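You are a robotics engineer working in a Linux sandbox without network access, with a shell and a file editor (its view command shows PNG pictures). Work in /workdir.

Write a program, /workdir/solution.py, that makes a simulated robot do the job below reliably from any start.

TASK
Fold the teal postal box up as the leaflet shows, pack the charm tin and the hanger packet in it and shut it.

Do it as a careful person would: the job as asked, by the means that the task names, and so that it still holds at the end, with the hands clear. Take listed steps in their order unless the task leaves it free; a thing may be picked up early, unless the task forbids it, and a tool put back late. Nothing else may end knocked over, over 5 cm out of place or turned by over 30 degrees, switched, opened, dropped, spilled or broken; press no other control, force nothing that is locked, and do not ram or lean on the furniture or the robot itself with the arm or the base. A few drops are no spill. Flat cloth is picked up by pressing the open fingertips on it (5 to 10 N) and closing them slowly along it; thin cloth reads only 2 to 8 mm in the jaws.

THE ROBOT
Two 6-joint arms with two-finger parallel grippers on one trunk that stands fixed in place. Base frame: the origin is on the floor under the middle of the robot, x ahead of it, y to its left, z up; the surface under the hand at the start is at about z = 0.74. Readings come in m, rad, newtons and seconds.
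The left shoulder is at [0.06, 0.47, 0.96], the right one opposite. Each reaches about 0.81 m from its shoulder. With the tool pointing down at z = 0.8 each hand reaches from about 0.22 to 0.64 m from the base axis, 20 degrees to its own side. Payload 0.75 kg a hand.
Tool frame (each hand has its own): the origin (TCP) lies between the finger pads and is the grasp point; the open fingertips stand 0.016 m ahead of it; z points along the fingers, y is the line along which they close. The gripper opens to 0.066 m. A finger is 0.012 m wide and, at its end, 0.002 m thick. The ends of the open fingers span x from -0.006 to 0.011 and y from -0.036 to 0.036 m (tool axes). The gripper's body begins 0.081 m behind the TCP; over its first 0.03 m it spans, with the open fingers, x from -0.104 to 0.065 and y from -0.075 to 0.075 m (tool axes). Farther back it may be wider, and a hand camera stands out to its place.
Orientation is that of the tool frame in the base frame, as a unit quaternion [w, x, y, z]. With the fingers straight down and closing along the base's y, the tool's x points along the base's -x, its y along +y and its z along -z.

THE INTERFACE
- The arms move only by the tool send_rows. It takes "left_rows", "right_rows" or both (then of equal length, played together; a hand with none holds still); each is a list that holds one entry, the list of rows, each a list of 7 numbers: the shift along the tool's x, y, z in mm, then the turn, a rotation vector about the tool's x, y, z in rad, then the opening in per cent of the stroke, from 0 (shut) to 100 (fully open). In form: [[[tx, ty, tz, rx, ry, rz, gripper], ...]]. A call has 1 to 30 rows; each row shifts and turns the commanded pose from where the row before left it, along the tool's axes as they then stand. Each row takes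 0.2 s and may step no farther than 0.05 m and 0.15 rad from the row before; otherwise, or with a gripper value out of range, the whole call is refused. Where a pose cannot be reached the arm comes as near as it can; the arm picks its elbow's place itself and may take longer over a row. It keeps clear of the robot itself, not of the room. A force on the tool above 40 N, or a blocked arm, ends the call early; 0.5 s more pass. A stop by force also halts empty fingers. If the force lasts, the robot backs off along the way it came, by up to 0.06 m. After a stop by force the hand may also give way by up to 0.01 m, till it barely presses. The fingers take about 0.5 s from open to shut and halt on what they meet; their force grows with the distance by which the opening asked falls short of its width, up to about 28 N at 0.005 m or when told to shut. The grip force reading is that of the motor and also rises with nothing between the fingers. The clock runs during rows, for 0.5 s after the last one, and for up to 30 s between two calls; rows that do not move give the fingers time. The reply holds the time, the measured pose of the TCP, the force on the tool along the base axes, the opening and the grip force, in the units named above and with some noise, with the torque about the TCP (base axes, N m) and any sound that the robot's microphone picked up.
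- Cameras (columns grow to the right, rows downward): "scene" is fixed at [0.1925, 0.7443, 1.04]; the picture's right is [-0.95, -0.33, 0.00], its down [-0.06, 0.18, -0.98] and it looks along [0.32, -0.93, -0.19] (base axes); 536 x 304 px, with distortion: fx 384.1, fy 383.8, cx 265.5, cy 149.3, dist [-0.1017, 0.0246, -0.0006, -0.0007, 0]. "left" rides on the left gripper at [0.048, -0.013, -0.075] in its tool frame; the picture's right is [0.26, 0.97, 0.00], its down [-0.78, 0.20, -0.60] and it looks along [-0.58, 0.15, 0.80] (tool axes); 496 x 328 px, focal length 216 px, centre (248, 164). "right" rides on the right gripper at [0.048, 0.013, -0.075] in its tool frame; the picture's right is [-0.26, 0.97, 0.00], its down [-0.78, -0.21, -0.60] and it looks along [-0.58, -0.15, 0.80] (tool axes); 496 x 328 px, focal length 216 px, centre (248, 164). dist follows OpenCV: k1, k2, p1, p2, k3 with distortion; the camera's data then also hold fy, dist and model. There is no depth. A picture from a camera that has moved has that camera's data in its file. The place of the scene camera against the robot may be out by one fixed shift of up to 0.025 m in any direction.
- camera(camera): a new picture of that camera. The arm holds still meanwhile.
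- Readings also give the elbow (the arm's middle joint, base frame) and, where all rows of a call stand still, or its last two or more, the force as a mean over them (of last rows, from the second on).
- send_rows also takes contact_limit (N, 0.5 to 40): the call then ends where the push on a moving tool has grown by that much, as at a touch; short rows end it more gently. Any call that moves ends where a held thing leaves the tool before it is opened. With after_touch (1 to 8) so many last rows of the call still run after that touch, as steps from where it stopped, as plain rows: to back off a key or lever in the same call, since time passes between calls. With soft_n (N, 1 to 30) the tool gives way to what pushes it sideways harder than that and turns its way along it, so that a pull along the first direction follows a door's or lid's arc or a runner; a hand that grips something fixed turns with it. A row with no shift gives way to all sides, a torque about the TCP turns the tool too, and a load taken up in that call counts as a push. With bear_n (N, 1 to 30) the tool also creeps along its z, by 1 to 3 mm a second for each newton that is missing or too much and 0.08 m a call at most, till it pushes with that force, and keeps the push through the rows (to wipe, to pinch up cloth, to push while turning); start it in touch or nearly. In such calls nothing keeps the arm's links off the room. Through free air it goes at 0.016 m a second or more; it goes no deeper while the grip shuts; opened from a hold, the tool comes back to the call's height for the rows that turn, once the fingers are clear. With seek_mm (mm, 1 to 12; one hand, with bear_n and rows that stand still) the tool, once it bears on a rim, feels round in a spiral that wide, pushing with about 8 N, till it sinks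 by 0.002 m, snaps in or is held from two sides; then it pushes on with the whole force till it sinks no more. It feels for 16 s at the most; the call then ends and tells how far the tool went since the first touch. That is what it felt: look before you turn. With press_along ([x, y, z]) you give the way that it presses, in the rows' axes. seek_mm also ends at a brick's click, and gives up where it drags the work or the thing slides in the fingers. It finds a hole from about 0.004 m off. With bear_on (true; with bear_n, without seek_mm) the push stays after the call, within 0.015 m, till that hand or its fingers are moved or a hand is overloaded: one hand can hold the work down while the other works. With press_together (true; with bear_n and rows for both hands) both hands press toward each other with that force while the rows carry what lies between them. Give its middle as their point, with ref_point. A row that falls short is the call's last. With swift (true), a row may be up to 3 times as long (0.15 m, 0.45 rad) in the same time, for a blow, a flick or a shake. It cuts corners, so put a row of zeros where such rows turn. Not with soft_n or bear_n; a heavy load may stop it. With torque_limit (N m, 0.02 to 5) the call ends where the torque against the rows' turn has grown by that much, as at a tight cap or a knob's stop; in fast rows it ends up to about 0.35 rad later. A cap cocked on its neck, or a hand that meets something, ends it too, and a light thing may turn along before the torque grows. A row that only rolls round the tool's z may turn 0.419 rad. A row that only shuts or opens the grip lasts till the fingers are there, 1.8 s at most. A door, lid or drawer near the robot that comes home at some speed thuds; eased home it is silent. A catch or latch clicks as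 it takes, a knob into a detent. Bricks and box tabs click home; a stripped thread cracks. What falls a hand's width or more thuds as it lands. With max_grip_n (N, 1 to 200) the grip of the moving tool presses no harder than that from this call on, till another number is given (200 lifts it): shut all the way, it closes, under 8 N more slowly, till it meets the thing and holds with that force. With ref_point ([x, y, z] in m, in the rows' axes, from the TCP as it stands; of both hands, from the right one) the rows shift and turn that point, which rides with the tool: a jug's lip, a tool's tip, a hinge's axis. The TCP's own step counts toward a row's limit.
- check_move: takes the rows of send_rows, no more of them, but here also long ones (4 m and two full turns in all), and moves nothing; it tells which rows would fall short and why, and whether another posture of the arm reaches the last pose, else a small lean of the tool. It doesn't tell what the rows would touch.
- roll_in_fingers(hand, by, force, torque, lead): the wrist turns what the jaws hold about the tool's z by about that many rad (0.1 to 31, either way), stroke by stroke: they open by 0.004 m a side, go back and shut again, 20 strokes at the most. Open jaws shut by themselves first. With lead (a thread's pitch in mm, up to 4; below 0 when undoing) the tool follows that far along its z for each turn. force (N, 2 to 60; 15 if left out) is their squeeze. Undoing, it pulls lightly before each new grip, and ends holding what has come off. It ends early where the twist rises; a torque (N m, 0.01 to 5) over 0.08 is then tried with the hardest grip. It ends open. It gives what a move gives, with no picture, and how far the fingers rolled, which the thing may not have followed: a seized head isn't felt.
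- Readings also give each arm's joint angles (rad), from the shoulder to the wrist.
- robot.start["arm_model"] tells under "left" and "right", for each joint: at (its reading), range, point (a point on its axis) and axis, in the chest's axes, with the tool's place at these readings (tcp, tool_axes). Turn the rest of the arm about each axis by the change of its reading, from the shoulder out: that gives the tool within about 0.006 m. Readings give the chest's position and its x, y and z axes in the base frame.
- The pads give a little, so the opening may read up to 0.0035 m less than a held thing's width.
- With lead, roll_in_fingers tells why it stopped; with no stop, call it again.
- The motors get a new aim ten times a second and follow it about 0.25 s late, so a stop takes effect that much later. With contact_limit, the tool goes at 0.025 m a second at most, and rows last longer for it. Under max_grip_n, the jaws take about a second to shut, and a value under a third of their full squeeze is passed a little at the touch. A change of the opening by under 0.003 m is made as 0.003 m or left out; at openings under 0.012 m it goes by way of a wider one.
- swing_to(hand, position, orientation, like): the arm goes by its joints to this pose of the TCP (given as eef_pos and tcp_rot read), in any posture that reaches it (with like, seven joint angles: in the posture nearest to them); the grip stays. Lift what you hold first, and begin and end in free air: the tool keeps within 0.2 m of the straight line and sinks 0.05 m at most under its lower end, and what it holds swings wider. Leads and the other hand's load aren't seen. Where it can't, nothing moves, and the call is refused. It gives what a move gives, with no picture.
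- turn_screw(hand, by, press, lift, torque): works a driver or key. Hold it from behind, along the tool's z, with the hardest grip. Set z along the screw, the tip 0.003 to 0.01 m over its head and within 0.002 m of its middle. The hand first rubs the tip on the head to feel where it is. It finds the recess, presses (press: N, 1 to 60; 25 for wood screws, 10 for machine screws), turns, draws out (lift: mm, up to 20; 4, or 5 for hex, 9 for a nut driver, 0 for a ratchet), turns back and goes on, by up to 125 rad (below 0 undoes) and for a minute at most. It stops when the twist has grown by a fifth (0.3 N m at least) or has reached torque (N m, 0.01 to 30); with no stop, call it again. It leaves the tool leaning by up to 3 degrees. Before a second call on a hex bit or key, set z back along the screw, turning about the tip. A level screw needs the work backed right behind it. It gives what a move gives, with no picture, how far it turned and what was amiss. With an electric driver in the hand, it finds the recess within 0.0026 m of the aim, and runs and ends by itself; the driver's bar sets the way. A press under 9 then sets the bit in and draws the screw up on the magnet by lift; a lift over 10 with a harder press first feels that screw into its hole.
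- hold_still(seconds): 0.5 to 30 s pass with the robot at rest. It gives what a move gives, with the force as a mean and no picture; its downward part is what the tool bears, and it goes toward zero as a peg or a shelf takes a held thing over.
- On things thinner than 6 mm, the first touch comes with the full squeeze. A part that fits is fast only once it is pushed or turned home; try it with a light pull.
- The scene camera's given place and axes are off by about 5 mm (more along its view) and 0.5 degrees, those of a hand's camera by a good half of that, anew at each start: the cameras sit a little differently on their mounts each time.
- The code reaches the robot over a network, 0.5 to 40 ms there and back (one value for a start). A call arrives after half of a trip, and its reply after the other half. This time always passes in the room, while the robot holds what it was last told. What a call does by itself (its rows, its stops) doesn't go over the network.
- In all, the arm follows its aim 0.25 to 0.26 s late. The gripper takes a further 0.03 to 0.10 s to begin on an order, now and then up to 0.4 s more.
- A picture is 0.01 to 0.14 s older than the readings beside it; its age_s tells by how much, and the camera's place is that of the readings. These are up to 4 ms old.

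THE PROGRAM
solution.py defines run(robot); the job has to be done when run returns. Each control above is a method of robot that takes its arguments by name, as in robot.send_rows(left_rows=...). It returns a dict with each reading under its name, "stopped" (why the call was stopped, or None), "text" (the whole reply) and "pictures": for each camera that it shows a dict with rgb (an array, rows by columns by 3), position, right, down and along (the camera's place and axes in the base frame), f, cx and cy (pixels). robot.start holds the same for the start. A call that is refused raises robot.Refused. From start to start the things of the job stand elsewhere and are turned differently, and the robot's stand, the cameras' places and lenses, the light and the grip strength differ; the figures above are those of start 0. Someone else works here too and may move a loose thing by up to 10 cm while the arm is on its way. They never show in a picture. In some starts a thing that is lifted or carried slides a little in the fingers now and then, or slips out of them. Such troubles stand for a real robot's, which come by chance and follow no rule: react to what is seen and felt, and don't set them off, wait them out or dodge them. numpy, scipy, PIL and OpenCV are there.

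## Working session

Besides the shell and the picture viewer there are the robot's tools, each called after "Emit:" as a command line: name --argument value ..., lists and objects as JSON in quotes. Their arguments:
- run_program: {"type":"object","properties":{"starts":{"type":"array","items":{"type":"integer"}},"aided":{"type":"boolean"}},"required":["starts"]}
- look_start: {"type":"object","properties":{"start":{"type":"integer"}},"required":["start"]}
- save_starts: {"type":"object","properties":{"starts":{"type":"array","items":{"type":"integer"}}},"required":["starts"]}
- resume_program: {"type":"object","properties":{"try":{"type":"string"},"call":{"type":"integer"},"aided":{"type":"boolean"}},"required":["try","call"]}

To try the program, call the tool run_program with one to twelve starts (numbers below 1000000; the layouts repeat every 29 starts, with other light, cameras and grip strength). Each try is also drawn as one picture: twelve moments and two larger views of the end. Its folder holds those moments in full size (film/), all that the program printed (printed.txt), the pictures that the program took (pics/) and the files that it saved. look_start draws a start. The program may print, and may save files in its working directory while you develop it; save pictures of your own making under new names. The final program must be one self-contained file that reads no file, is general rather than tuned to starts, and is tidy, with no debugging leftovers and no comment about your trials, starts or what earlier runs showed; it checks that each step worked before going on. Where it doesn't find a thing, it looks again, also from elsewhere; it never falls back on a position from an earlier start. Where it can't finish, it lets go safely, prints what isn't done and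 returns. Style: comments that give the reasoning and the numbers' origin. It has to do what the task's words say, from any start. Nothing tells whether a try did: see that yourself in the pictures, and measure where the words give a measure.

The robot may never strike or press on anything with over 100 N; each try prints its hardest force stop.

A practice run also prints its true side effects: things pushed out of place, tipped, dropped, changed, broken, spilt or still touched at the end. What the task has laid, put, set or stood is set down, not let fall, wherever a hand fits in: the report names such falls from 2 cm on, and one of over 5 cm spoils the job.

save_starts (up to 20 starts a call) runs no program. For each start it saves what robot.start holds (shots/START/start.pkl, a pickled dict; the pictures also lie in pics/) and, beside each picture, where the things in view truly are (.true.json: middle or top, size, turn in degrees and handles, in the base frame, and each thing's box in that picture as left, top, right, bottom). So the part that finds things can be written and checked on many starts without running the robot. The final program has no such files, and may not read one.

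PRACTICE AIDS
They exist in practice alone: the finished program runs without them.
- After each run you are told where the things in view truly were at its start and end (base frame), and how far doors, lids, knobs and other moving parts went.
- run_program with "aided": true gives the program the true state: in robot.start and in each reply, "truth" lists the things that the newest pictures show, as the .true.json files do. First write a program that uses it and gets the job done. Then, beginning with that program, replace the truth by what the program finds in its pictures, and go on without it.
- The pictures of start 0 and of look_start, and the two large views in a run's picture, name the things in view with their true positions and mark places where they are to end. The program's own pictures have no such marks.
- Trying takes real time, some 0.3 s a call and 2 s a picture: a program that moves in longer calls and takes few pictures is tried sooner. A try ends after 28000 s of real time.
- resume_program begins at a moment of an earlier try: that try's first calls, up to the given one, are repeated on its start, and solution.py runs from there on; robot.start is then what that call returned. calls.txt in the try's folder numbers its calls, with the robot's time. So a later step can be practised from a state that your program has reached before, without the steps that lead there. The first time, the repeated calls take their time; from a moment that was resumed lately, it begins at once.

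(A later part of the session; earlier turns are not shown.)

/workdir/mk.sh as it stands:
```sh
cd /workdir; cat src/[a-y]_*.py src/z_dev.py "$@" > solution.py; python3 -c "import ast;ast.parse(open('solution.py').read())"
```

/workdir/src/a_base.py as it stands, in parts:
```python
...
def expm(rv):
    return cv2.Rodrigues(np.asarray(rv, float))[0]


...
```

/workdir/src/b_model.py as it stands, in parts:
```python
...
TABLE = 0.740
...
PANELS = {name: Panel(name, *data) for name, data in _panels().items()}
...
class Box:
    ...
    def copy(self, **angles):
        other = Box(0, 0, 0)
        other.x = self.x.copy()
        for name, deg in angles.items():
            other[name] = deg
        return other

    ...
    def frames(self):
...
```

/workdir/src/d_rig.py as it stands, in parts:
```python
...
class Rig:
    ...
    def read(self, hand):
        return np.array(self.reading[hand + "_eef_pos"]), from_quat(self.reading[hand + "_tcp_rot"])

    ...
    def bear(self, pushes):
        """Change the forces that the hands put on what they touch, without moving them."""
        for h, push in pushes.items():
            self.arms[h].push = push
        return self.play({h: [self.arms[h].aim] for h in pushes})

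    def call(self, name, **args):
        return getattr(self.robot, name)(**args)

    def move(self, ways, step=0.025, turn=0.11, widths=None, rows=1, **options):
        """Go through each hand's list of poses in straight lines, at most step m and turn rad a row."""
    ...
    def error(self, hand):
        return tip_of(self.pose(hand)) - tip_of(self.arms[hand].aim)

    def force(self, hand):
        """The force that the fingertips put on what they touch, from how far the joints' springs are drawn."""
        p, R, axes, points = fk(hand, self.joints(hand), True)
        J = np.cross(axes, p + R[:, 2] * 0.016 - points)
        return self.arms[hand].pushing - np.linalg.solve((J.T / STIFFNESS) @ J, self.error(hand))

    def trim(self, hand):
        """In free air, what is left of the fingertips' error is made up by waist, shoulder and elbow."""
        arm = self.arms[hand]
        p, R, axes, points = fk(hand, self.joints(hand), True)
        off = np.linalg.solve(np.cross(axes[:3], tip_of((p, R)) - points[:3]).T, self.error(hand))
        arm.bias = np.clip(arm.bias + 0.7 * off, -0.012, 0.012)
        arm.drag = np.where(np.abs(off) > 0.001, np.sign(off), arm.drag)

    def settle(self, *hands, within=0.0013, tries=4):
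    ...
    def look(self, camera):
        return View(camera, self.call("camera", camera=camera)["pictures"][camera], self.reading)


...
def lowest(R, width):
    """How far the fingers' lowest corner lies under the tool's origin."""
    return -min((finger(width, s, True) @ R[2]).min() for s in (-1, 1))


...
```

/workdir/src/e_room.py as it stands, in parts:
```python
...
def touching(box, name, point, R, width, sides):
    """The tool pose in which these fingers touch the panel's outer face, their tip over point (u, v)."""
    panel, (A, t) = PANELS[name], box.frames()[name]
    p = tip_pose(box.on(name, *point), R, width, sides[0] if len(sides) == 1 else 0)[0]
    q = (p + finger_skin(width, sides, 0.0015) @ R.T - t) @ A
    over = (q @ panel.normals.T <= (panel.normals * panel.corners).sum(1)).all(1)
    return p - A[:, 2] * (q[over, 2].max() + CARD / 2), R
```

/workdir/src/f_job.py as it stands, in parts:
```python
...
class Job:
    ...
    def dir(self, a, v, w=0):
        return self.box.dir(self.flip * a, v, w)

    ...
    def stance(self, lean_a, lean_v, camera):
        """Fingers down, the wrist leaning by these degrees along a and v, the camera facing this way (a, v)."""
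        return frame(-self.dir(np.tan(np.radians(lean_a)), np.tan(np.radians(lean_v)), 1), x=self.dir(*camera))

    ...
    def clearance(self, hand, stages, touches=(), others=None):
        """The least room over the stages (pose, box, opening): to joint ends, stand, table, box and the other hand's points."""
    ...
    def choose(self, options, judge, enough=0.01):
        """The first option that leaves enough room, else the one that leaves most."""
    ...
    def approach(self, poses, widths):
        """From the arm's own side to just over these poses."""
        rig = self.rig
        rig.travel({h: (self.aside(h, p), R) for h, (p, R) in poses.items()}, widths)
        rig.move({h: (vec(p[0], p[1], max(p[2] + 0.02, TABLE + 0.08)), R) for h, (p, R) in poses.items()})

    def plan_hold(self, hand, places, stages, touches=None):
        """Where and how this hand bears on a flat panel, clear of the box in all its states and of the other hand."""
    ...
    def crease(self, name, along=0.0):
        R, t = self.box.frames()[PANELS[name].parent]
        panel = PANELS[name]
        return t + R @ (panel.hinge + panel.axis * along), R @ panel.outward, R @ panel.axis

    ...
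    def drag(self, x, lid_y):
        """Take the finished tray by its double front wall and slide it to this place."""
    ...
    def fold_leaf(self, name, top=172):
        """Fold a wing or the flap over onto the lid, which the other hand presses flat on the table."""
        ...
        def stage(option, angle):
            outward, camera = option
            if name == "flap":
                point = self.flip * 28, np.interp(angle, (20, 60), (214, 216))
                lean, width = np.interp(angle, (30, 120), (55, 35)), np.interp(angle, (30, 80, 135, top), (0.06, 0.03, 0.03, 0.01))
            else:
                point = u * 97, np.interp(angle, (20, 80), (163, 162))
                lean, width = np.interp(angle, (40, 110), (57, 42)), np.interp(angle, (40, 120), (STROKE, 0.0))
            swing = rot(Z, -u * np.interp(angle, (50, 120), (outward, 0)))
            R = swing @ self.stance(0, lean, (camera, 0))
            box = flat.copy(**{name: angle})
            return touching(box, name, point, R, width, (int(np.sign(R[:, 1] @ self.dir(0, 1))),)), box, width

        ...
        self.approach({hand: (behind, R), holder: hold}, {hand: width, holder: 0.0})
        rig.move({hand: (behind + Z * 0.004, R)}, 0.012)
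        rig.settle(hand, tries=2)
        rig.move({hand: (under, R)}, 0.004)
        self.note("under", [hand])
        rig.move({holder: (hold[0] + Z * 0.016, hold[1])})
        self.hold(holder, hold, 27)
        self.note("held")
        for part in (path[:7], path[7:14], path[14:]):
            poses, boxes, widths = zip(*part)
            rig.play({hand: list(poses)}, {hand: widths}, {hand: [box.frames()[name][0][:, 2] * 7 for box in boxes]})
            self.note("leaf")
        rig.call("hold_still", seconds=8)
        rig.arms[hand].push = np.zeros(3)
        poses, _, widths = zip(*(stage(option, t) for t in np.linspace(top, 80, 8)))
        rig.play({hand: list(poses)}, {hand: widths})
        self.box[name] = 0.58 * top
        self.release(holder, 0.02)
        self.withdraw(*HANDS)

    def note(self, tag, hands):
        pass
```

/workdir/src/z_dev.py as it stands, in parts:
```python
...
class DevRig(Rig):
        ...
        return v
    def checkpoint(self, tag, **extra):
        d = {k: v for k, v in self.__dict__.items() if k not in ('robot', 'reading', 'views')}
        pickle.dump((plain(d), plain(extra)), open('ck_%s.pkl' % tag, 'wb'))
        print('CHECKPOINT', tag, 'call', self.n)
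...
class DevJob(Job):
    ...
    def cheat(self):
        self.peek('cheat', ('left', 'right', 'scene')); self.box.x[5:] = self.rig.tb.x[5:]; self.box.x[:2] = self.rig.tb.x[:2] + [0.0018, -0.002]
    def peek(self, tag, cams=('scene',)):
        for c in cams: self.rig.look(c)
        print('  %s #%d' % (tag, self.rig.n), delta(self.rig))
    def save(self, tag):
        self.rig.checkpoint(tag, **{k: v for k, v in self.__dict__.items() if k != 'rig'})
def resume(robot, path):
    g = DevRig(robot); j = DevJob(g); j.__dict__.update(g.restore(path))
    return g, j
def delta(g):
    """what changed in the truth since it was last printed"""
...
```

Emit:
resume_program --try "045_start10" --call 519 --aided true

```text
start 10: the program ran to its end; ended at 728 s after 37 calls; force stops 0; side effects: none; picture: runs/050_start10/film.png
truly, at the start (base frame, m): teal postal box middle [0.332, -0.012, 0.741], turned -106.0 degrees; charm tin middle [0.35, 0.272, 0.748], turned -37.0 degrees; teal postal box inside top [0.333, -0.012, 0.743], turned -106.0 degrees; hanger packet middle [0.331, -0.245, 0.748], turned -1.0 degrees; teal postal box left side middle [0.358, 0.081, 0.741], turned to 0.0 degrees (shut 90.0, open 0.0); teal postal box left front ear middle [0.285, 0.101, 0.741], turned to -0.0 degrees (shut 90.0, open 0.0); teal postal box right back ear middle [0.376, -0.124, 0.741], turned to 0.0 degrees (shut 90.0, open 0.0); teal postal box left back ear middle [0.428, 0.061, 0.741], turned to 0.0 degrees (shut 90.0, open 0.0); teal postal box right lid wing middle [0.448, -0.133, 0.741], turned to 0.0 degrees (shut 90.0, open 0.0); teal postal box front wall middle [0.261, 0.008, 0.741], turned to -0.0 degrees (shut 90.0, open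 0.0); teal postal box right side middle [0.306, -0.104, 0.741], turned to 0.0 degrees (shut 90.0, open 0.0); teal postal box wall top middle [0.239, 0.014, 0.741], turned to -0.0 degrees (shut 90.0, open 0.0); teal postal box inner wall middle [0.217, 0.02, 0.741], turned to 0.0 degrees (shut 90.0, open 0.0); teal postal box back wall middle [0.403, -0.032, 0.741], turned to -0.0 degrees (shut 90.0, open 0.0); teal postal box lid middle [0.469, -0.05, 0.741], turned to -0.0 degrees (shut 90.0, open 0.0); teal postal box left lid wing middle [0.494, 0.032, 0.741], turned to 0.0 degrees (shut 90.0, open 0.0)
truly, at the end (base frame, m): teal postal box middle [0.398, 0.065, 0.742], turned 178.0 degrees; charm tin middle [0.35, 0.272, 0.748], turned -37.0 degrees; teal postal box inside top [0.398, 0.064, 0.743], turned 178.0 degrees; hanger packet middle [0.331, -0.245, 0.748], turned -1.0 degrees; teal postal box wall top middle [0.4, 0.117, 0.781], turned to 80.9 degrees (shut 90.0, open 0.0); teal postal box front wall middle [0.4, 0.12, 0.761], turned to 89.3 degrees (shut 90.0, open 0.0); teal postal box inner wall middle [0.399, 0.113, 0.762], turned to 97.9 degrees (shut 90.0, open 0.0); teal postal box lid flap middle [0.393, -0.139, 0.759], turned to 0.9 degrees (shut 90.0, open 0.0); teal postal box right lid wing middle [0.313, -0.075, 0.759], turned to 45.2 degrees (shut 90.0, open 0.0); teal postal box right side middle [0.322, 0.067, 0.761], turned to 92.0 degrees (shut 90.0, open 0.0); teal postal box lid middle [0.395, -0.076, 0.749], turned to 9.2 degrees (shut 90.0, open 0.0); teal postal box left side middle [0.475, 0.063, 0.761], turned to 90.3 degrees (shut 90.0, open 0.0); teal postal box right back ear middle [0.343, 0.015, 0.76], turned to 87.5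 degrees (shut 90.0, open 0.0); teal postal box left lid wing middle [0.463, -0.078, 0.763], turned to 102.8 degrees (shut 90.0, open 0.0); teal postal box left back ear middle [0.451, 0.013, 0.761], turned to 88.1 degrees (shut 90.0, open 0.0); teal postal box back wall middle [0.396, -0.008, 0.742], turned to -0.7 degrees (shut 90.0, open 0.0)
truly, parts that move: teal postal box left side turns from 90 (shut) to 0 (open) degrees: 0 at the start, 0 to 90.3 on the way, 90.3 at the end; teal postal box left front ear turns from 90 (shut) to 0 (open) degrees: -0 at the start, -0 to 89.5 on the way, 89.5 at the end; teal postal box right back ear turns from 90 (shut) to 0 (open) degrees: 0 at the start, 0 to 87.5 on the way, 87.5 at the end; teal postal box left back ear turns from 90 (shut) to 0 (open) degrees: 0 at the start, 0 to 88.2 on the way, 88.1 at the end; teal postal box right lid wing turns from 90 (shut) to 0 (open) degrees: 0 at the start, 0 to 73.9 on the way, 45.2 at the end; teal postal box front wall turns from 90 (shut) to 0 (open) degrees: -0 at the start, -0 to 89.5 on the way, 89.3 at the end; teal postal box right side turns from 90 (shut) to 0 (open) degrees: 0 at the start, 0 to 92 on the way, 92 at the end; teal postal box wall top turns from 90 (shut) to 0 (open) degrees: -0 at the start, -0 to 81.1 on the way, 80.9 at the end
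  chose -1 0.021
  cheat #529 (0.395 0.062 180) back=-0 
  chose (20, -1) 0.009
  chose ((np.float64(-5.0), 120), 35, 0, 0) 0.008
under  #535 L [-92.2 146.4  31.6] e[-0.4  0.4  0.5] F[ 1 -2 -3] 
held   #542 F [ -5.1 118.    7.9] e[-0.1 -2.   1.4] F[  4   7 -33] L [-91.9 146.1  31.1] e[-0.1  0.1  0.1] F[0 0 0] (0.397 0.064 179) wingR=12 tilt9
leaf   #544 F [ -5.4 117.4   7.9] e[-0.4 -2.6  1.4] F[  5   9 -34] L [-80.4 151.2  38.4] e[5.4 2.  0.4] F[4 0 3] wingR=74 tilt8
leaf   #546 F [ -5.4 117.3   7.9] e[-0.4 -2.7  1.4] F[  5   9 -34] L [-54.2 170.3  25.9] e[11.3  8.3 -0.7] F[ 2 -5 -4] wingR=60 tilt8
leaf   #548 F [ -5.3 117.2   7.9] e[-0.3 -2.8  1.4] F[  5   9 -34] L [-48.8 168.8   5. ] e[-1.   6.8 -3.8] F[ 3 -7 -9] tilt8
  cheat #556 wingR=45 
CHECKPOINT wingR call 556
```

```bash
cd /workdir; python3 - <<'E'
s=open('src/f_job.py').read()
s=s.replace("point = u * 97, np.interp(angle, (20, 80), (163, 162))","point = u * np.interp(angle, (30, 70, 120, 160), (97, 93, 93, 96)), np.interp(angle, (30, 70), (163, 151))")
s=s.replace("[:, 2] * 7 for box in boxes]","[:, 2] * (8 if name == \"flap\" else 5) for box in boxes]")
open('src/f_job.py','w').write(s)
E
cat > tmp/e.py <<'E'
def run(robot):
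    g,j=resume(robot,'045_start10/ck_wingL.pkl')
    j.drag(0.395,-0.06);j.cheat()
    for n in ('wingR','flap'):
        j.fold_leaf(n);j.cheat();j.save(n)
        if j.box[n]<60: return
E
sh mk.sh tmp/cal.py tmp/e.py
```

```text
(no output)
```

Emit:
resume_program --try "045_start10" --call 519 --aided true

```text
start 10: the program ran to its end; ended at 723 s after 37 calls; force stops 1, the hardest at 40 N; side effects: none; picture: runs/051_start10/film.png
truly, at the start (base frame, m): teal postal box middle [0.332, -0.012, 0.741], turned -106.0 degrees; charm tin middle [0.35, 0.272, 0.748], turned -37.0 degrees; teal postal box inside top [0.333, -0.012, 0.743], turned -106.0 degrees; hanger packet middle [0.331, -0.245, 0.748], turned -1.0 degrees; teal postal box left side middle [0.358, 0.081, 0.741], turned to 0.0 degrees (shut 90.0, open 0.0); teal postal box left front ear middle [0.285, 0.101, 0.741], turned to -0.0 degrees (shut 90.0, open 0.0); teal postal box right back ear middle [0.376, -0.124, 0.741], turned to 0.0 degrees (shut 90.0, open 0.0); teal postal box left back ear middle [0.428, 0.061, 0.741], turned to 0.0 degrees (shut 90.0, open 0.0); teal postal box right lid wing middle [0.448, -0.133, 0.741], turned to 0.0 degrees (shut 90.0, open 0.0); teal postal box front wall middle [0.261, 0.008, 0.741], turned to -0.0 degrees (shut 90.0, open 0.0); teal postal box right side middle [0.306, -0.104, 0.741], turned to 0.0 degrees (shut 90.0, open 0.0); teal postal box wall top middle [0.239, 0.014, 0.741], turned to -0.0 degrees (shut 90.0, open 0.0); teal postal box inner wall middle [0.217, 0.02, 0.741], turned to 0.0 degrees (shut 90.0, open 0.0); teal postal box back wall middle [0.403, -0.032, 0.741], turned to -0.0 degrees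 (shut 90.0, open 0.0); teal postal box lid middle [0.469, -0.05, 0.741], turned to -0.0 degrees (shut 90.0, open 0.0); teal postal box left lid wing middle [0.494, 0.032, 0.741], turned to 0.0 degrees (shut 90.0, open 0.0)
truly, at the end (base frame, m): teal postal box middle [0.414, 0.08, 0.742], turned -178.0 degrees; charm tin middle [0.35, 0.272, 0.748], turned -37.0 degrees; teal postal box inside top [0.414, 0.079, 0.743], turned -178.0 degrees; hanger packet middle [0.331, -0.245, 0.748], turned -1.0 degrees; teal postal box wall top middle [0.412, 0.132, 0.781], turned to 81.1 degrees (shut 90.0, open 0.0); teal postal box front wall middle [0.412, 0.135, 0.761], turned to 89.3 degrees (shut 90.0, open 0.0); teal postal box inner wall middle [0.412, 0.128, 0.762], turned to 97.7 degrees (shut 90.0, open 0.0); teal postal box lid flap middle [0.42, -0.125, 0.758], turned to 0.9 degrees (shut 90.0, open 0.0); teal postal box right lid wing middle [0.333, -0.065, 0.754], turned to 21.3 degrees (shut 90.0, open 0.0); teal postal box left side middle [0.49, 0.083, 0.761], turned to 90.3 degrees (shut 90.0, open 0.0); teal postal box right side middle [0.338, 0.078, 0.761], turned to 92.0 degrees (shut 90.0, open 0.0); teal postal box lid middle [0.418, -0.061, 0.749], turned to 9.1 degrees (shut 90.0, open 0.0); teal postal box left back ear middle [0.469, 0.031, 0.761], turned to 88.1 degrees (shut 90.0, open 0.0); teal postal box right back ear middle [0.362, 0.027, 0.761], turned to 87.5 degrees (shut 90.0, open 0.0); teal postal box back wall middle [0.416, 0.007, 0.742], turned to -0.9 degrees (shut 90.0, open 0.0); teal postal box left lid wing middle [0.487, -0.059, 0.762], turned to 102.7 degrees (shut 90.0, open 0.0)
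truly, parts that move: teal postal box left side turns from 90 (shut) to 0 (open) degrees: 0 at the start, 0 to 90.3 on the way, 90.3 at the end; teal postal box left front ear turns from 90 (shut) to 0 (open) degrees: -0 at the start, -0 to 89.5 on the way, 89.5 at the end; teal postal box right back ear turns from 90 (shut) to 0 (open) degrees: 0 at the start, 0 to 87.5 on the way, 87.5 at the end; teal postal box left back ear turns from 90 (shut) to 0 (open) degrees: 0 at the start, 0 to 88.2 on the way, 88.1 at the end; teal postal box right lid wing turns from 90 (shut) to 0 (open) degrees: 0 at the start, 0 to 59.2 on the way, 21.3 at the end; teal postal box front wall turns from 90 (shut) to 0 (open) degrees: -0 at the start, -0 to 89.5 on the way, 89.3 at the end; teal postal box right side turns from 90 (shut) to 0 (open) degrees: 0 at the start, 0 to 92 on the way, 92 at the end; teal postal box wall top turns from 90 (shut) to 0 (open) degrees: -0 at the start, -0 to 81.3 on the way, 81.1 at the end
  chose -1 0.021
  cheat #529 (0.393 0.061 -180) 
  chose (20, -1) 0.007
  chose ((np.float64(8.0), 120), 35, 0, -90) 0.008
under  #536 L [-90.4 146.3  32.3] e[1.4 0.2 1.3] F[ 0 -2 -2] 
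held   #542 F [  7.1 117.9   5.9] e[-0.9 -2.1  0.5] F[  4   7 -32] L [-90.2 146.3  31.1] e[1.7 0.2 0.1] F[-1  1  1] (0.390 0.062 -179) wingR=13 tilt7
leaf   #544 F [  7.4 116.4   5.2] e[-0.6 -3.6 -0.2] F[  5   9 -33] L [-91.6 145.1  24.2] e[-3.6  6.6 -8.8] F[ 5 -1  9] (0.392 0.064 180) wingR=29 tilt9
leaf   #546 F [ 12.1 112.1   5. ] e[ 4.1 -7.9 -0.4] F[  6  12 -35] L [-88.4 149.5  20. ] e[-20.4  -1.5  -3.4] F[15 -5 -8] (0.397 0.068 180) wingR=59 tilt9
  #547 ['stopped in row 2 (right hand): the force on the tool passed its limit at 40 N (the readings are from after the stop); the commanded pose is now the me']
leaf   #548 F [ 14.8 110.6   5.5] e[ 6.8 -9.4  0.1] F[  5  13 -35] L [-88.9 148.5  19.3] e[0. 0. 0.] F[0 0 0] (0.401 0.070 180) wingR=48 tilt8
  cheat #556 (0.414 0.080 -178) wingR=21 
CHECKPOINT wingR call 556
```

```bash
cd /workdir; python3 - <<'E'
s=open('src/d_rig.py').read()
a=s.index('    def trim(self')
s=s[:a]+'''    def follow(self, hand, poses, widths, pushes, axis, most=18.0, within=0.004):
        """Lead a soft arm along an arc against a resistance that is only roughly known.

        pushes are the expected forces. After each pose the push is corrected by what the fingertips fell short,
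        and the correction turns about axis with the expected force. False if the arm can't be kept on the way.
        """
        arm, extra = self.arms[hand], np.zeros(3)
        for k, (pose, width, push) in enumerate(zip(poses, widths, pushes)):
            if k:
                extra = expm(axis * np.arctan2(np.cross(pushes[k - 1], push) @ axis, pushes[k - 1] @ push)) @ extra
            for _ in range(3):
                total = push + extra
                arm.push = total * min(1, most / np.linalg.norm(total))
                if not self.move({hand: pose}, 0.006, widths={hand: width}):
                    return False
                extra = arm.push - push + 0.6 * (self.force(hand) - arm.push)
                if np.linalg.norm(self.error(hand)) < within:
                    break
            self.followed(hand, k)
            if np.linalg.norm(self.error(hand)) > 3 * within:
                return False
        return True

    def followed(self, hand, k):
        pass

'''+s[a:]
open('src/d_rig.py','w').write(s)
s=open('src/z_dev.py').read()
s=s.replace("    def checkpoint(self","""    def followed(self, hand, k):
        if k % 3 == 0: self.look(hand); print('     k%d #%d e%s push%s' % (k, self.n, self.error(hand) * 1e3, self.arms[hand].push.round()), delta(self))
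    def checkpoint(self""",1)
open('src/z_dev.py','w').write(s)
s=open('src/f_job.py').read()
s=s.replace("point = u * np.interp(angle, (30, 70, 120, 160), (97, 93, 93, 96)), np.interp(angle, (30, 70), (163, 151))","point = u * np.interp(angle, (30, 80, 130, 160), (99, 95, 95, 97)), np.interp(angle, (50, 90), (162, 155))")
a=s.index('        for part in (path[:7], path[7:14], path[14:]):');b=s.index('        rig.call("hold_still", seconds=8)')
s=s[:a]+'''        poses, boxes, widths = zip(*path)
        pushes = [box.frames()[name][0][:, 2] * (9 if name == "flap" else 6) for box in boxes]
        rig.follow(hand, poses, widths, pushes, flat.frames()[name][0] @ PANELS[name].axis)
        self.note("leaf")
'''+s[b:]
open('src/f_job.py','w').write(s)
E
cat > tmp/e.py <<'E'
def run(robot):
    g,j=resume(robot,'045_start10/ck_wingL.pkl')
    j.drag(0.395,-0.06);j.cheat();j.save('dragged')
    for n in ('wingR','flap'):
        j.fold_leaf(n);j.cheat();j.save(n)
        if j.box[n]<60: return
E
sh mk.sh tmp/cal.py tmp/e.py
```

```text
(no output)
```

Emit:
resume_program --try "045_start10" --call 519 --aided true

```text
start 10: the program ran to its end; ended at 804 s after 109 calls; force stops 0; side effects: none; picture: runs/052_start10/film.png
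truly, at the start (base frame, m): teal postal box middle [0.332, -0.012, 0.741], turned -106.0 degrees; charm tin middle [0.35, 0.272, 0.748], turned -37.0 degrees; teal postal box inside top [0.333, -0.012, 0.743], turned -106.0 degrees; hanger packet middle [0.331, -0.245, 0.748], turned -1.0 degrees; teal postal box left side middle [0.358, 0.081, 0.741], turned to 0.0 degrees (shut 90.0, open 0.0); teal postal box left front ear middle [0.285, 0.101, 0.741], turned to -0.0 degrees (shut 90.0, open 0.0); teal postal box right back ear middle [0.376, -0.124, 0.741], turned to 0.0 degrees (shut 90.0, open 0.0); teal postal box left back ear middle [0.428, 0.061, 0.741], turned to 0.0 degrees (shut 90.0, open 0.0); teal postal box right lid wing middle [0.448, -0.133, 0.741], turned to 0.0 degrees (shut 90.0, open 0.0); teal postal box front wall middle [0.261, 0.008, 0.741], turned to -0.0 degrees (shut 90.0, open 0.0); teal postal box right side middle [0.306, -0.104, 0.741], turned to 0.0 degrees (shut 90.0, open 0.0); teal postal box wall top middle [0.239, 0.014, 0.741], turned to -0.0 degrees (shut 90.0, open 0.0); teal postal box inner wall middle [0.217, 0.02, 0.741], turned to 0.0 degrees (shut 90.0, open 0.0); teal postal box back wall middle [0.403, -0.032, 0.741], turned to -0.0 degrees (shut 90.0, open 0.0); teal postal box lid middle [0.469, -0.05, 0.741], turned to -0.0 degrees (shut 90.0, open 0.0); teal postal box left lid wing middle [0.494, 0.032, 0.741], turned to 0.0 degrees (shut 90.0, open 0.0)
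truly, at the end (base frame, m): teal postal box middle [0.389, 0.071, 0.742], turned -177.0 degrees; charm tin middle [0.35, 0.272, 0.748], turned -37.0 degrees; teal postal box inside top [0.389, 0.07, 0.743], turned -177.0 degrees; hanger packet middle [0.331, -0.245, 0.748], turned -1.0 degrees; teal postal box wall top middle [0.386, 0.123, 0.781], turned to 81.2 degrees (shut 90.0, open 0.0); teal postal box lid flap middle [0.398, -0.113, 0.771], turned to 102.8 degrees (shut 90.0, open 0.0); teal postal box front wall middle [0.386, 0.126, 0.761], turned to 89.3 degrees (shut 90.0, open 0.0); teal postal box inner wall middle [0.387, 0.119, 0.762], turned to 97.7 degrees (shut 90.0, open 0.0); teal postal box left lid wing middle [0.464, -0.067, 0.763], turned to 102.7 degrees (shut 90.0, open 0.0); teal postal box lid middle [0.396, -0.07, 0.749], turned to 9.5 degrees (shut 90.0, open 0.0); teal postal box right side middle [0.313, 0.068, 0.761], turned to 91.9 degrees (shut 90.0, open 0.0); teal postal box right lid wing middle [0.319, -0.074, 0.763], turned to 71.7 degrees (shut 90.0, open 0.0); teal postal box left side middle [0.465, 0.075, 0.761], turned to 90.3 degrees (shut 90.0, open 0.0); teal postal box right back ear middle [0.338, 0.017, 0.76], turned to 87.5 degrees (shut 90.0, open 0.0); teal postal box left back ear middle [0.445, 0.023, 0.761], turned to 88.1 degrees (shut 90.0, open 0.0); teal postal box back wall middle [0.392, -0.002, 0.742], turned to -0.8 degrees (shut 90.0, open 0.0)
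truly, parts that move: teal postal box left side turns from 90 (shut) to 0 (open) degrees: 0 at the start, 0 to 90.3 on the way, 90.3 at the end; teal postal box left front ear turns from 90 (shut) to 0 (open) degrees: -0 at the start, -0 to 89.5 on the way, 89.5 at the end; teal postal box right back ear turns from 90 (shut) to 0 (open) degrees: 0 at the start, 0 to 87.5 on the way, 87.5 at the end; teal postal box left back ear turns from 90 (shut) to 0 (open) degrees: 0 at the start, 0 to 88.2 on the way, 88.1 at the end; teal postal box right lid wing turns from 90 (shut) to 0 (open) degrees: 0 at the start, 0 to 105.4 on the way, 71.7 at the end; teal postal box front wall turns from 90 (shut) to 0 (open) degrees: -0 at the start, -0 to 89.5 on the way, 89.3 at the end; teal postal box right side turns from 90 (shut) to 0 (open) degrees: 0 at the start, 0 to 92 on the way, 91.9 at the end; teal postal box wall top turns from 90 (shut) to 0 (open) degrees: -0 at the start, -0 to 81.4 on the way, 81.2 at the end
  chose -1 0.021
  cheat #529 (0.393 0.060 180) 
CHECKPOINT dragged call 529
  chose (20, -1) 0.005
  chose ((np.float64(-5.0), 120), 35, 0, 0) 0.008
under  #535 L [-94.8 145.4  31.9] e[-1.2  0.3  0.8] F[ 2 -4 -4] 
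held   #541 F [ -6.3 118.3   8. ] e[-1.3 -1.7  1.5] F[  5   8 -33] L [-93.9 144.7  30.8] e[-0.3 -0.4 -0.2] F[0 1 1] (0.391 0.061 -180) wingR=15 tilt8
     k0 #543 e[0.2 0.4 0.1] push[ 2. -0.  5.] wingR=16 tilt9
     k3 #547 e[ 2.3 -0.6  1.1] push[ 4. -2.  6.] wingR=48 tilt9
     k6 #553 e[ 4.4 -1.3  1.2] push[ 3.  5. -0.] wingR=77 tilt9
     k9 #557 e[ 0.3 -2.4 -1.4] push[ 3. 12. -8.] (0.393 0.063 179) wingR=94 tilt8
leaf   #562 F [ -6.3 115.3   7.8] e[-1.3 -4.7  1.3] F[  8  15 -38] L [-82.7 141.4  30.3] e[-8.9 -9.2  0.3] F[1 0 4] wingR=98 tilt8
  cheat #570 (0.395 0.064 180) lid=11 wingR=72 
CHECKPOINT wingR call 570
  chose (20, -1) 0.019
  chose ((-28, 142), 35, 0, 90) 0.001
under  #577 L [ 26.5 195.1  28.1] e[-1.5 -0.7  0.3] F[ 1  0 -1] 
held   #584 F [-29.  140.    6.7] e[-1.  -2.   1.3] F[  4   9 -34] L [ 27.9 195.3  27.5] e[-0.1 -0.5 -0.4] F[-1  1  1] (0.394 0.067 -180) lid=9 flap=10 tilt9
     k0 #588 e[2.5 3.1 3. ] push[-3. -1. 10.] (0.392 0.070 -179) flap=15 tilt9
     k3 #592 e[-0.7  2.   1.3] push[-4.  0.  9.] flap=39 tilt9
     k6 #596 e[-0.5  2.2  2.1] push[-3.  2.  7.] flap=59 tilt9
     k9 #602 e[ 0.8 -3.1 -1.3] push[ 2.  5. -6.] flap=64 tilt9
     k12 #609 e[ 1.6 -3.  -1.8] push[-0.  6. -4.] flap=85 tilt9
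     k15 #613 e[-1.3 -2.3 -2. ] push[-0.  6. -6.] flap=115 tilt9
     k18 #617 e[-1.5  0.8 -0.7] push[ 0.  4. -7.] flap=151 tilt9
leaf   #620 F [-28.4 137.6   6.9] e[-0.4 -4.4  1.5] F[  7  14 -38] L [ 25.8 161.4   9.6] e[-2.2 -1.3 -0.8] F[ 2 -1 -7] flap=172 tilt9
  cheat #628 (0.389 0.071 -177) flap=103 
CHECKPOINT flap call 628
```

```bash
cd /workdir; cat tmp/lg.py; python3 tmp/lg.py 052 541 563 right
```

```text
import sys,pickle,glob,numpy as np
np.set_printoptions(precision=2,suppress=True,linewidth=200)
f=open(glob.glob('/workdir/runs/%03d_*'%int(sys.argv[1]))[0]+'/log.pkl','rb');a,b,h=int(sys.argv[2]),int(sys.argv[3]),sys.argv[4]
while True:
    try: n,r,arms=pickle.load(f)
    except EOFError: break
    if a<=n<=b: print(n,'t%.1f'%r['time_s'],np.delete(r[h+'_joint angles'],2),arms[h]['d']['q'],np.array(r[h+'_force']),r[h+'_grip_width'])
542 t703.4 [ 0.9   0.58  2.33  2.63  0.77 -1.4 ] [ 0.9   0.58  2.33  2.62  0.77 -1.41] [-5.4 -4.8  0.2] 0.066
544 t704.2 [ 0.9   0.56  2.33  2.62  0.76 -1.38] [ 0.9   0.56  2.33  2.61  0.76 -1.39] [  1.4   5.3 -19.8] 0.066
545 t704.9 [ 0.9   0.55  2.33  2.61  0.75 -1.37] [ 0.9   0.55  2.33  2.6   0.75 -1.39] [ -0.9   3.1 -16.7] 0.066
546 t706.1 [ 0.89  0.54  2.33  2.61  0.72 -1.36] [ 0.89  0.54  2.33  2.59  0.7  -1.37] [ -6.1  -1.9 -14.7] 0.0618
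548 t707.4 [ 0.88  0.53  2.31  2.55  0.67 -1.33] [ 0.88  0.53  2.31  2.53  0.66 -1.33] [ -5.6  -2.  -14.4] 0.0552
549 t708.6 [ 0.86  0.52  2.29  2.44  0.62 -1.26] [ 0.87  0.52  2.29  2.43  0.62 -1.28] [-8.8 -6.2 -8.3] 0.0492
550 t709.8 [ 0.84  0.52  2.26  2.33  0.58 -1.19] [ 0.85  0.52  2.26  2.32  0.58 -1.21] [-6.8 -5.7 -7.8] 0.0436
551 t710.7 [ 0.84  0.52  2.26  2.34  0.58 -1.21] [ 0.85  0.52  2.26  2.32  0.58 -1.21] [-3.4 -3.2 -7.5] 0.0436
552 t711.5 [ 0.85  0.52  2.26  2.34  0.58 -1.21] [ 0.85  0.52  2.26  2.32  0.58 -1.21] [-3.4 -4.1 -6.7] 0.0436
554 t712.3 [ 0.83  0.52  2.24  2.22  0.56 -1.13] [ 0.84  0.52  2.24  2.21  0.55 -1.14] [ -5.6 -11.1  -4.9] 0.0368
555 t713.2 [ 0.82  0.52  2.22  2.1   0.53 -1.05] [ 0.82  0.52  2.21  2.08  0.52 -1.05] [ -6.6 -12.8  -1.4] 0.0312
556 t714.1 [ 0.8   0.52  2.18  1.93  0.5  -0.93] [ 0.81  0.52  2.18  1.95  0.5  -0.95] [ -9.7 -19.4   9.7] 0.0252
558 t714.9 [ 0.79  0.53  2.15  1.82  0.49 -0.85] [ 0.79  0.52  2.15  1.81  0.49 -0.86] [ -9.9 -19.6  10.5] 0.0196
559 t715.7 [ 0.78  0.53  2.13  1.68  0.49 -0.76] [ 0.78  0.53  2.11  1.67  0.48 -0.76] [-10.8 -21.5  10.7] 0.0132
560 t716.4 [ 0.79  0.53  2.12  1.68  0.49 -0.76] [ 0.78  0.53  2.11  1.67  0.48 -0.76] [-5.4 -7.1  6. ] 0.012
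561 t717.3 [ 0.81  0.53  2.11  1.69  0.49 -0.76] [ 0.78  0.53  2.11  1.67  0.48 -0.76] [-4.7 -5.6  1.4] 0.0116
563 t725.9 [ 0.81  0.53  2.11  1.69  0.49 -0.76] [ 0.78  0.53  2.11  1.67  0.48 -0.76] [-3.7 -4.9  0. ] 0.0122
```

```bash
cd /workdir; python3 - <<'E'
s=open('src/d_rig.py').read()
a=s.index('    def follow(self');b=s.index('    def followed(self')
s=s[:a]+'''    def follow(self, hand, poses, widths, normals, force, most=18.0):
        """Push a panel round its crease. The crease's force is only roughly known and the arm is soft, so after
        each pose the push along the panel's normal is set to what the arm was found to bear. False on a jam."""
        arm = self.arms[hand]
        for k, (pose, width, normal) in enumerate(zip(poses, widths, normals)):
            for _ in range(3):
                arm.push = normal * force
                if not self.move({hand: pose}, 0.006, widths={hand: width}):
                    return False
                force = np.clip(force + 0.7 * (self.force(hand) @ normal - force), 0, most)
                if self.error(hand) @ normal > -0.003:
                    break
            self.followed(hand, k)
            if self.error(hand) @ normal < -0.012:
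                return False
        return True

'''+s[b:]
open('src/d_rig.py','w').write(s)
s=open('src/f_job.py').read()
s=s.replace("np.interp(angle, (50, 90), (162, 155))","158")
a=s.index('        pushes = [box.frames()[name][0][:, 2] * (9 if');b=s.index('        self.note("leaf")')
s=s[:a]+'''        rig.follow(hand, poses, widths, [box.frames()[name][0][:, 2] for box in boxes], 8 if name == "flap" else 6)
'''+s[b:]
open('src/f_job.py','w').write(s)
E
cat > tmp/e.py <<'E'
def run(robot):
    g,j=resume(robot,'052_start10/ck_dragged.pkl')
    for n in ('wingR','flap'):
        j.fold_leaf(n);j.cheat();j.save(n)
        if j.box[n]<90: return
E
sh mk.sh tmp/cal.py tmp/e.py
```

```text
(no output)
```

Emit:
resume_program --try "052_start10" --call 529 --aided true

```text
start 10: the program ran to its end; ended at 798 s after 100 calls; force stops 0; side effects: none; picture: runs/053_start10/film.png
truly, at the start (base frame, m): teal postal box middle [0.332, -0.012, 0.741], turned -106.0 degrees; charm tin middle [0.35, 0.272, 0.748], turned -37.0 degrees; teal postal box inside top [0.333, -0.012, 0.743], turned -106.0 degrees; hanger packet middle [0.331, -0.245, 0.748], turned -1.0 degrees; teal postal box left side middle [0.358, 0.081, 0.741], turned to 0.0 degrees (shut 90.0, open 0.0); teal postal box left front ear middle [0.285, 0.101, 0.741], turned to -0.0 degrees (shut 90.0, open 0.0); teal postal box right back ear middle [0.376, -0.124, 0.741], turned to 0.0 degrees (shut 90.0, open 0.0); teal postal box left back ear middle [0.428, 0.061, 0.741], turned to 0.0 degrees (shut 90.0, open 0.0); teal postal box right lid wing middle [0.448, -0.133, 0.741], turned to 0.0 degrees (shut 90.0, open 0.0); teal postal box front wall middle [0.261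, 0.008, 0.741], turned to -0.0 degrees (shut 90.0, open 0.0); teal postal box right side middle [0.306, -0.104, 0.741], turned to 0.0 degrees (shut 90.0, open 0.0); teal postal box wall top middle [0.239, 0.014, 0.741], turned to -0.0 degrees (shut 90.0, open 0.0); teal postal box inner wall middle [0.217, 0.02, 0.741], turned to 0.0 degrees (shut 90.0, open 0.0); teal postal box back wall middle [0.403, -0.032, 0.741], turned to -0.0 degrees (shut 90.0, open 0.0); teal postal box lid middle [0.469, -0.05, 0.741], turned to -0.0 degrees (shut 90.0, open 0.0); teal postal box left lid wing middle [0.494, 0.032, 0.741], turned to 0.0 degrees (shut 90.0, open 0.0)
truly, at the end (base frame, m): teal postal box middle [0.39, 0.069, 0.742], turned 179.0 degrees; charm tin middle [0.35, 0.272, 0.748], turned -37.0 degrees; teal postal box inside top [0.39, 0.068, 0.743], turned 179.0 degrees; hanger packet middle [0.331, -0.245, 0.748], turned -1.0 degrees; teal postal box wall top middle [0.391, 0.121, 0.781], turned to 81.2 degrees (shut 90.0, open 0.0); teal postal box lid flap middle [0.388, -0.115, 0.77], turned to 102.6 degrees (shut 90.0, open 0.0); teal postal box front wall middle [0.391, 0.124, 0.761], turned to 89.3 degrees (shut 90.0, open 0.0); teal postal box inner wall middle [0.391, 0.117, 0.762], turned to 97.7 degrees (shut 90.0, open 0.0); teal postal box left front ear middle [0.443, 0.12, 0.761], turned to 89.5 degrees (shut 90.0, open 0.0); teal postal box left lid wing middle [0.458, -0.073, 0.762], turned to 102.7 degrees (shut 90.0, open 0.0); teal postal box lid middle [0.389, -0.072, 0.749], turned to 9.1 degrees (shut 90.0, open 0.0); teal postal box right side middle [0.315, 0.07, 0.761], turned to 91.9 degrees (shut 90.0, open 0.0); teal postal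 box right lid wing middle [0.32, -0.072, 0.762], turned to 102.9 degrees (shut 90.0, open 0.0); teal postal box left side middle [0.467, 0.069, 0.761], turned to 90.3 degrees (shut 90.0, open 0.0); teal postal box right back ear middle [0.336, 0.018, 0.761], turned to 87.5 degrees (shut 90.0, open 0.0); teal postal box left back ear middle [0.444, 0.018, 0.761], turned to 88.1 degrees (shut 90.0, open 0.0)
truly, parts that move: teal postal box left side turns from 90 (shut) to 0 (open) degrees: 0 at the start, 0 to 90.3 on the way, 90.3 at the end; teal postal box left front ear turns from 90 (shut) to 0 (open) degrees: -0 at the start, -0 to 89.5 on the way, 89.5 at the end; teal postal box right back ear turns from 90 (shut) to 0 (open) degrees: 0 at the start, 0 to 87.5 on the way, 87.5 at the end; teal postal box left back ear turns from 90 (shut) to 0 (open) degrees: 0 at the start, 0 to 88.2 on the way, 88.1 at the end; teal postal box right lid wing turns from 90 (shut) to 0 (open) degrees: 0 at the start, 0 to 172 on the way, 102.9 at the end; teal postal box front wall turns from 90 (shut) to 0 (open) degrees: -0 at the start, -0 to 89.5 on the way, 89.3 at the end; teal postal box right side turns from 90 (shut) to 0 (open) degrees: 0 at the start, 0 to 92 on the way, 91.9 at the end; teal postal box wall top turns from 90 (shut) to 0 (open) degrees: -0 at the start, -0 to 81.4 on the way, 81.2 at the end
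  chose (20, -1) 0.005
  chose ((np.float64(-5.0), 120), 35, 0, 0) 0.008
under  #535 L [-94.7 140.6  32.2] e[-0.3 -0.5  1.2] F[ 1 -1 -2] 
held   #541 F [ -5.2 118.4   8.4] e[-0.2 -1.6  1.9] F[  4   7 -33] L [-94.4 140.5  31.1] e[ 0.  -0.6  0.1] F[0 1 1] (0.396 0.061 179) wingR=13 tilt7
     k0 #543 e[0.4 0.7 0.2] push[ 2. -0.  5.] wingR=15 tilt8
     k3 #547 e[6.6 0.7 3.2] push[ 5. -0.  5.] wingR=60 tilt9
     k6 #551 e[1.4 0.3 0.3] push[ 4. -0.  2.] wingR=69 tilt8
     k9 #555 e[ 0.5 -0.1  0.6] push[ 4. -0. -0.] wingR=93 tilt8
     k12 #559 e[ 3.1 -0.7  0.4] push[ 5. -0. -2.] wingR=124 tilt8
     k15 #563 e[-0.3 -1.5 -1.1] push[ 4. -0. -4.] wingR=141 tilt8
     k18 #567 e[-2.3 -1.8 -2.3] push[ 2. -0. -4.] wingR=162 tilt8
leaf   #570 F [ -5.1 116.9   7.6] e[-0.1 -3.1  1.1] F[  5  10 -34] L [-51.5 159.8   8.3] e[-3.7  1.8 -0.5] F[ 5 -5 -9] wingR=172 tilt8
  cheat #578 (0.395 0.064 178) wingR=103 
CHECKPOINT wingR call 578
  chose (20, -1) 0.019
  chose ((-28, 142), 35, 0, 180) 0.002
under  #584 L [ 27.3 195.7  28.6] e[-0.7 -0.1  0.7] F[ 1 -1 -2] 
held   #591 F [-29.1 139.6   7.8] e[-1.1 -2.4  1.3] F[  5  10 -34] L [ 28.6 195.9  27.6] e[ 0.6  0.1 -0.2] F[-1  1  1] (0.393 0.065 178) flap=12 tilt9
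     k0 #593 e[2.7 2.1 1.9] push[0. 3. 7.] (0.391 0.067 179) flap=15 tilt8
     k3 #597 e[2.2 4.5 1.5] push[0. 5. 5.] flap=45 tilt8
     k6 #601 e[ 1.  -0.3 -1.6] push[0. 4. 1.] flap=55 tilt8
     k9 #606 e[ 1.3 -0.9  0. ] push[ 0.  5. -0.] flap=77 tilt8
     k12 #610 e[1.1 1.2 2.2] push[ 0.  6. -2.] flap=104 tilt8
     k15 #614 e[-1.5  1.9  0.4] push[ 0.  5. -5.] flap=130 tilt9
     k18 #618 e[-2.   3.7  1.5] push[ 0.  2. -5.] flap=154 tilt9
leaf   #621 F [-29.1 138.2   7.7] e[-1.1 -3.8  1.1] F[  7  12 -36] L [ 25.9 158.9  11.4] e[-2.1 -3.8  1. ] F[ 0  2 -3] flap=170 tilt8
  cheat #629 (0.390 0.069 179) flap=103 
CHECKPOINT flap call 629
```

```bash
cd /workdir; sed -n '/^def run/,$p' runs/026_start10/solution.py; cut -c1-220 runs/026_start10/printed.txt | head -40
```

```text
def run(robot):
    g,j=resume(robot,'024_start10/ck_bR.pkl')
    W=0.06
    h='left';H='right';name='side'+j.near
    A=Arc(j,h,name,W,30,-1)
    st=[(A.pose(th,r,lo,al),j.box.copy(**{name:th})) for th,r,lo,al in ((0,.047,7,-.01),)]
    hp=j.plan_hold(H,'base',[(-10,30)],[s[1] for s in st],j.swept(st,W))
    j.withdraw(*HANDS)
    j.approach({h:A.pose(0,.047,7,-.01),H:hp},{h:W,H:0})
    hold(j,H,hp,22)
    print(prise(j,h,name,A,0.039,5,30,17,along=-0.01))
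    g.bear({h:0*Z,H:0*Z});j.withdraw(*HANDS);j.peek('rest',[h])
    h,H=H,h;name='back';W=0.04
    A=Arc(j,h,name,W,0,-1)
    def jd(o):
        A.lean_along,A.camera=o
        return j.clearance(h,[(A.pose(0,.175,7),j.box)],W,j.flat_panels())
    jd(j.choose(product((0,10,-10),(1,-1)),jd))
    st=[(A.pose(th,.167,7),j.box.copy(back=th)) for th in (0,15,30)]
    hp=j.plan_hold(H,'base',[(0,10),(0,-10)],[s[1] for s in st],j.swept(st,W))
    j.approach({h:A.pose(0,.175,7),H:hp},{h:W,H:0})
    hold(j,H,hp,18)
    print(prise(j,h,'back lid flap',A,0.167,5,32,12,hold=20,step=4,lift=1.5))
    g.bear({h:0*Z});g.move({h:A.pose(28,.2,10)});j.withdraw(*HANDS);j.peek('rest',[h,'scene'])
    j.save('x')
  chose ((-10, 30), 35, 0, -90) 0.026
dz1.6 #107 [-91.5   9.3   6.9] e [ 2.3 -0.7  1.6] [-3 -9 18] [  0   3 -12] sideR=0.0 [-1.7 -2.7] 0
in    #109 [-90.7   9.9   7. ] e [-4.8 -0.1  0.2] [-18 -16  20] [ 13   5 -13] sideR=0.0 [-1.7 -2.7] 0
load  #111 [-81.9   7.6   7.6] e [ 8.4 -2.4  0.6] [-5 10 -3] [13 -2 -4] sideR=-0.0 [-0.7 -2.7] 0
up5   #113 [-82.2   7.6  10.2] e [ 8.1 -2.3 -1. ] [ -6   7 -11] [12 -5  7] sideR=3.3 [-0.7 -2.7] 0
up10  #115 [-81.6   7.7  12.8] e [ 8.3 -2.3 -2.8] [ -3  12 -11] [10 -8 10] sideR=6.8 [-0.7 -2.7] 0
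up15  #117 [-81.5   7.8  16.2] e [ 7.7 -2.1 -3.7] [ -3  14 -11] [  9 -10  10] sideR=10.9 [-0.7 -2.7] 0
up20  #119 [-81.1   7.4  19.5] e [ 7.1 -2.5 -4.6] [ -2  13 -10] [  9 -10  10] sideR=15.3 [ 0.3 -2.7] 0
up25  #121 [-79.6   7.2  24.8] e [ 7.3 -2.7 -3.4] [-2 13 -8] [10 -7  5] sideR=22.9 [ 0.3 -2.7] 0
up30  #123 [-79.    7.   27.4] e [ 6.2 -2.8 -4.7] [-1 14 -8] [ 9 -9  5] sideR=25.9 [ 0.3 -2.7] 0
True
  rest #126 true (0.3990 -0.0010 179.0) sideR=7 0
  chose (0, 1) 0.044
  chose ((0, 10), 35, 0, -90) 0.026
dz0.4 #136 [ -1.7 208.6   2.5] e [-1.8 -0.6  0.4] [-8  7 14] [  2  -1 -12] back=0.0 lid=0.0 flap=-0.0 [ 0.3 -2.7] 0
in    #138 [  0.6 200.6   2.9] e [ 0.5 -0.6  0.3] [-8 13 10] [-1 -8 -8] back=0.0 lid=0.0 flap=-0.0 [ 0.3 -3.7] 0
load  #140 [  0.8 199.2   3.1] e [ 0.3 -1.3  0.6] [-12  20  11] [  0 -11  -6] back=0.0 lid=-0.0 flap=-0.0 [ 0.3 -3.7] 0
up4   #142 [  3.3 198.1  14.3] e [ 2.6 -2.  -0.2] [  9   4 -10] [-4 -8  6] back=1.3 lid=3.2 flap=-0.0 [ 0.3 -4.7] 0
up8   #144 [  3.7 196.8  26.8] e [ 3.1 -2.1  0.4] [ 9  4 -6] [-4 -9  4] back=2.8 lid=6.7 flap=-0.0 [ 0.3 -4.7] 0
up12  #146 [  3.9 194.8  38.7] e [ 3.2 -2.   0.6] [ 1  9 -7] [-4 -8  3] back=4.6 lid=9.5 flap=0.5 [ 0.3 -4.7] 0
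up16  #148 [  3.9 191.5  51.1] e [ 3.3 -2.6  1.4] [-1 11 -5] [-4 -8  1] back=6.2 lid=12.6 flap=2.3 [ 0.3 -4.7] 0
up20  #150 [  4.  187.1  62.6] e [ 3.4 -3.4  1.5] [ 0 10 -4] [-5 -7  1] back=6.5 lid=17.2 flap=3.7 [ 0.3 -4.7] 0
up24  #152 [  4.1 180.7  75.6] e [ 3.4 -5.3  3.4] [ 1  9 -4] [-5 -7 -2] back=5.5 lid=24.9 flap=4.0 [ 0.3 -4.7] 0
up28  #154 [  3.9 173.7  86.4] e [ 3.1 -7.2  3.5] [ 3  6 -5] [-6 -4 -1] back=5.2 lid=30.8 flap=4.0 [ 0.3 -4.7] 0
up32  #156 [  2.5 166.3  96.7] e [ 1.7 -8.9  3.4] [ 3  5 -4] [-6 -3 -1] back=5.4 lid=36.1 flap=4.0 [ 0.3 -4.7] 0
True
  rest #161 true (0.3940 0.0030 180.0) lid=10 sideR=7 0
CHECKPOINT x call 161
```

```bash
cd /workdir; cat > tmp/e.py <<'E'
def run(robot):
    g,j=resume(robot,'053_start10/ck_flap.pkl')
    hand,holder=j.lid_hand,j.front_hand
    l0=j.box['lid']
    def stage(camera,t):
        box=j.box.copy(back=t,lid=l0+min(t/3,5))
        lean=np.interp(t,(0,20,60,90),(55,55,35,25));width=np.interp(t,(0,60),(0.066,0.05))
        R=j.stance(0,lean,(camera,0))
        return touching(box,'lid',(0,np.interp(t,(0,30),(176,165))),R,width,(int(np.sign(R[:,1]@j.dir(0,1))),)),box,width
    cam=j.choose((-1,1),lambda c:j.clearance(hand,[stage(c,t) for t in np.linspace(0,60,5)],['lid','flap']))
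    path=[stage(cam,t) for t in np.linspace(0,60,16)]
    hold=j.plan_hold(holder,[(0,10),(0,-5)],path[::3])
    (under,R),_,width=path[0]
    under[2]=TABLE+lowest(R,width)+0.001
    behind=under+j.dir(0,1)*0.025
    j.approach({hand:(behind,R),holder:hold},{hand:width,holder:0.0})
    j.hold(holder,hold,18)
    g.move({hand:(behind+Z*0.004,R)},0.012);g.settle(hand,tries=2)
    g.move({hand:(under,R)},0.004);j.note('under');j.save('under')
    poses,boxes,widths=zip(*path)
    g.follow(hand,poses,widths,[b.frames()['lid'][0][:,2] for b in boxes],2)
    j.note('up');j.peek('up');j.save('up')
E
sh mk.sh tmp/cal.py tmp/e.py
```

```text
(no output)
```

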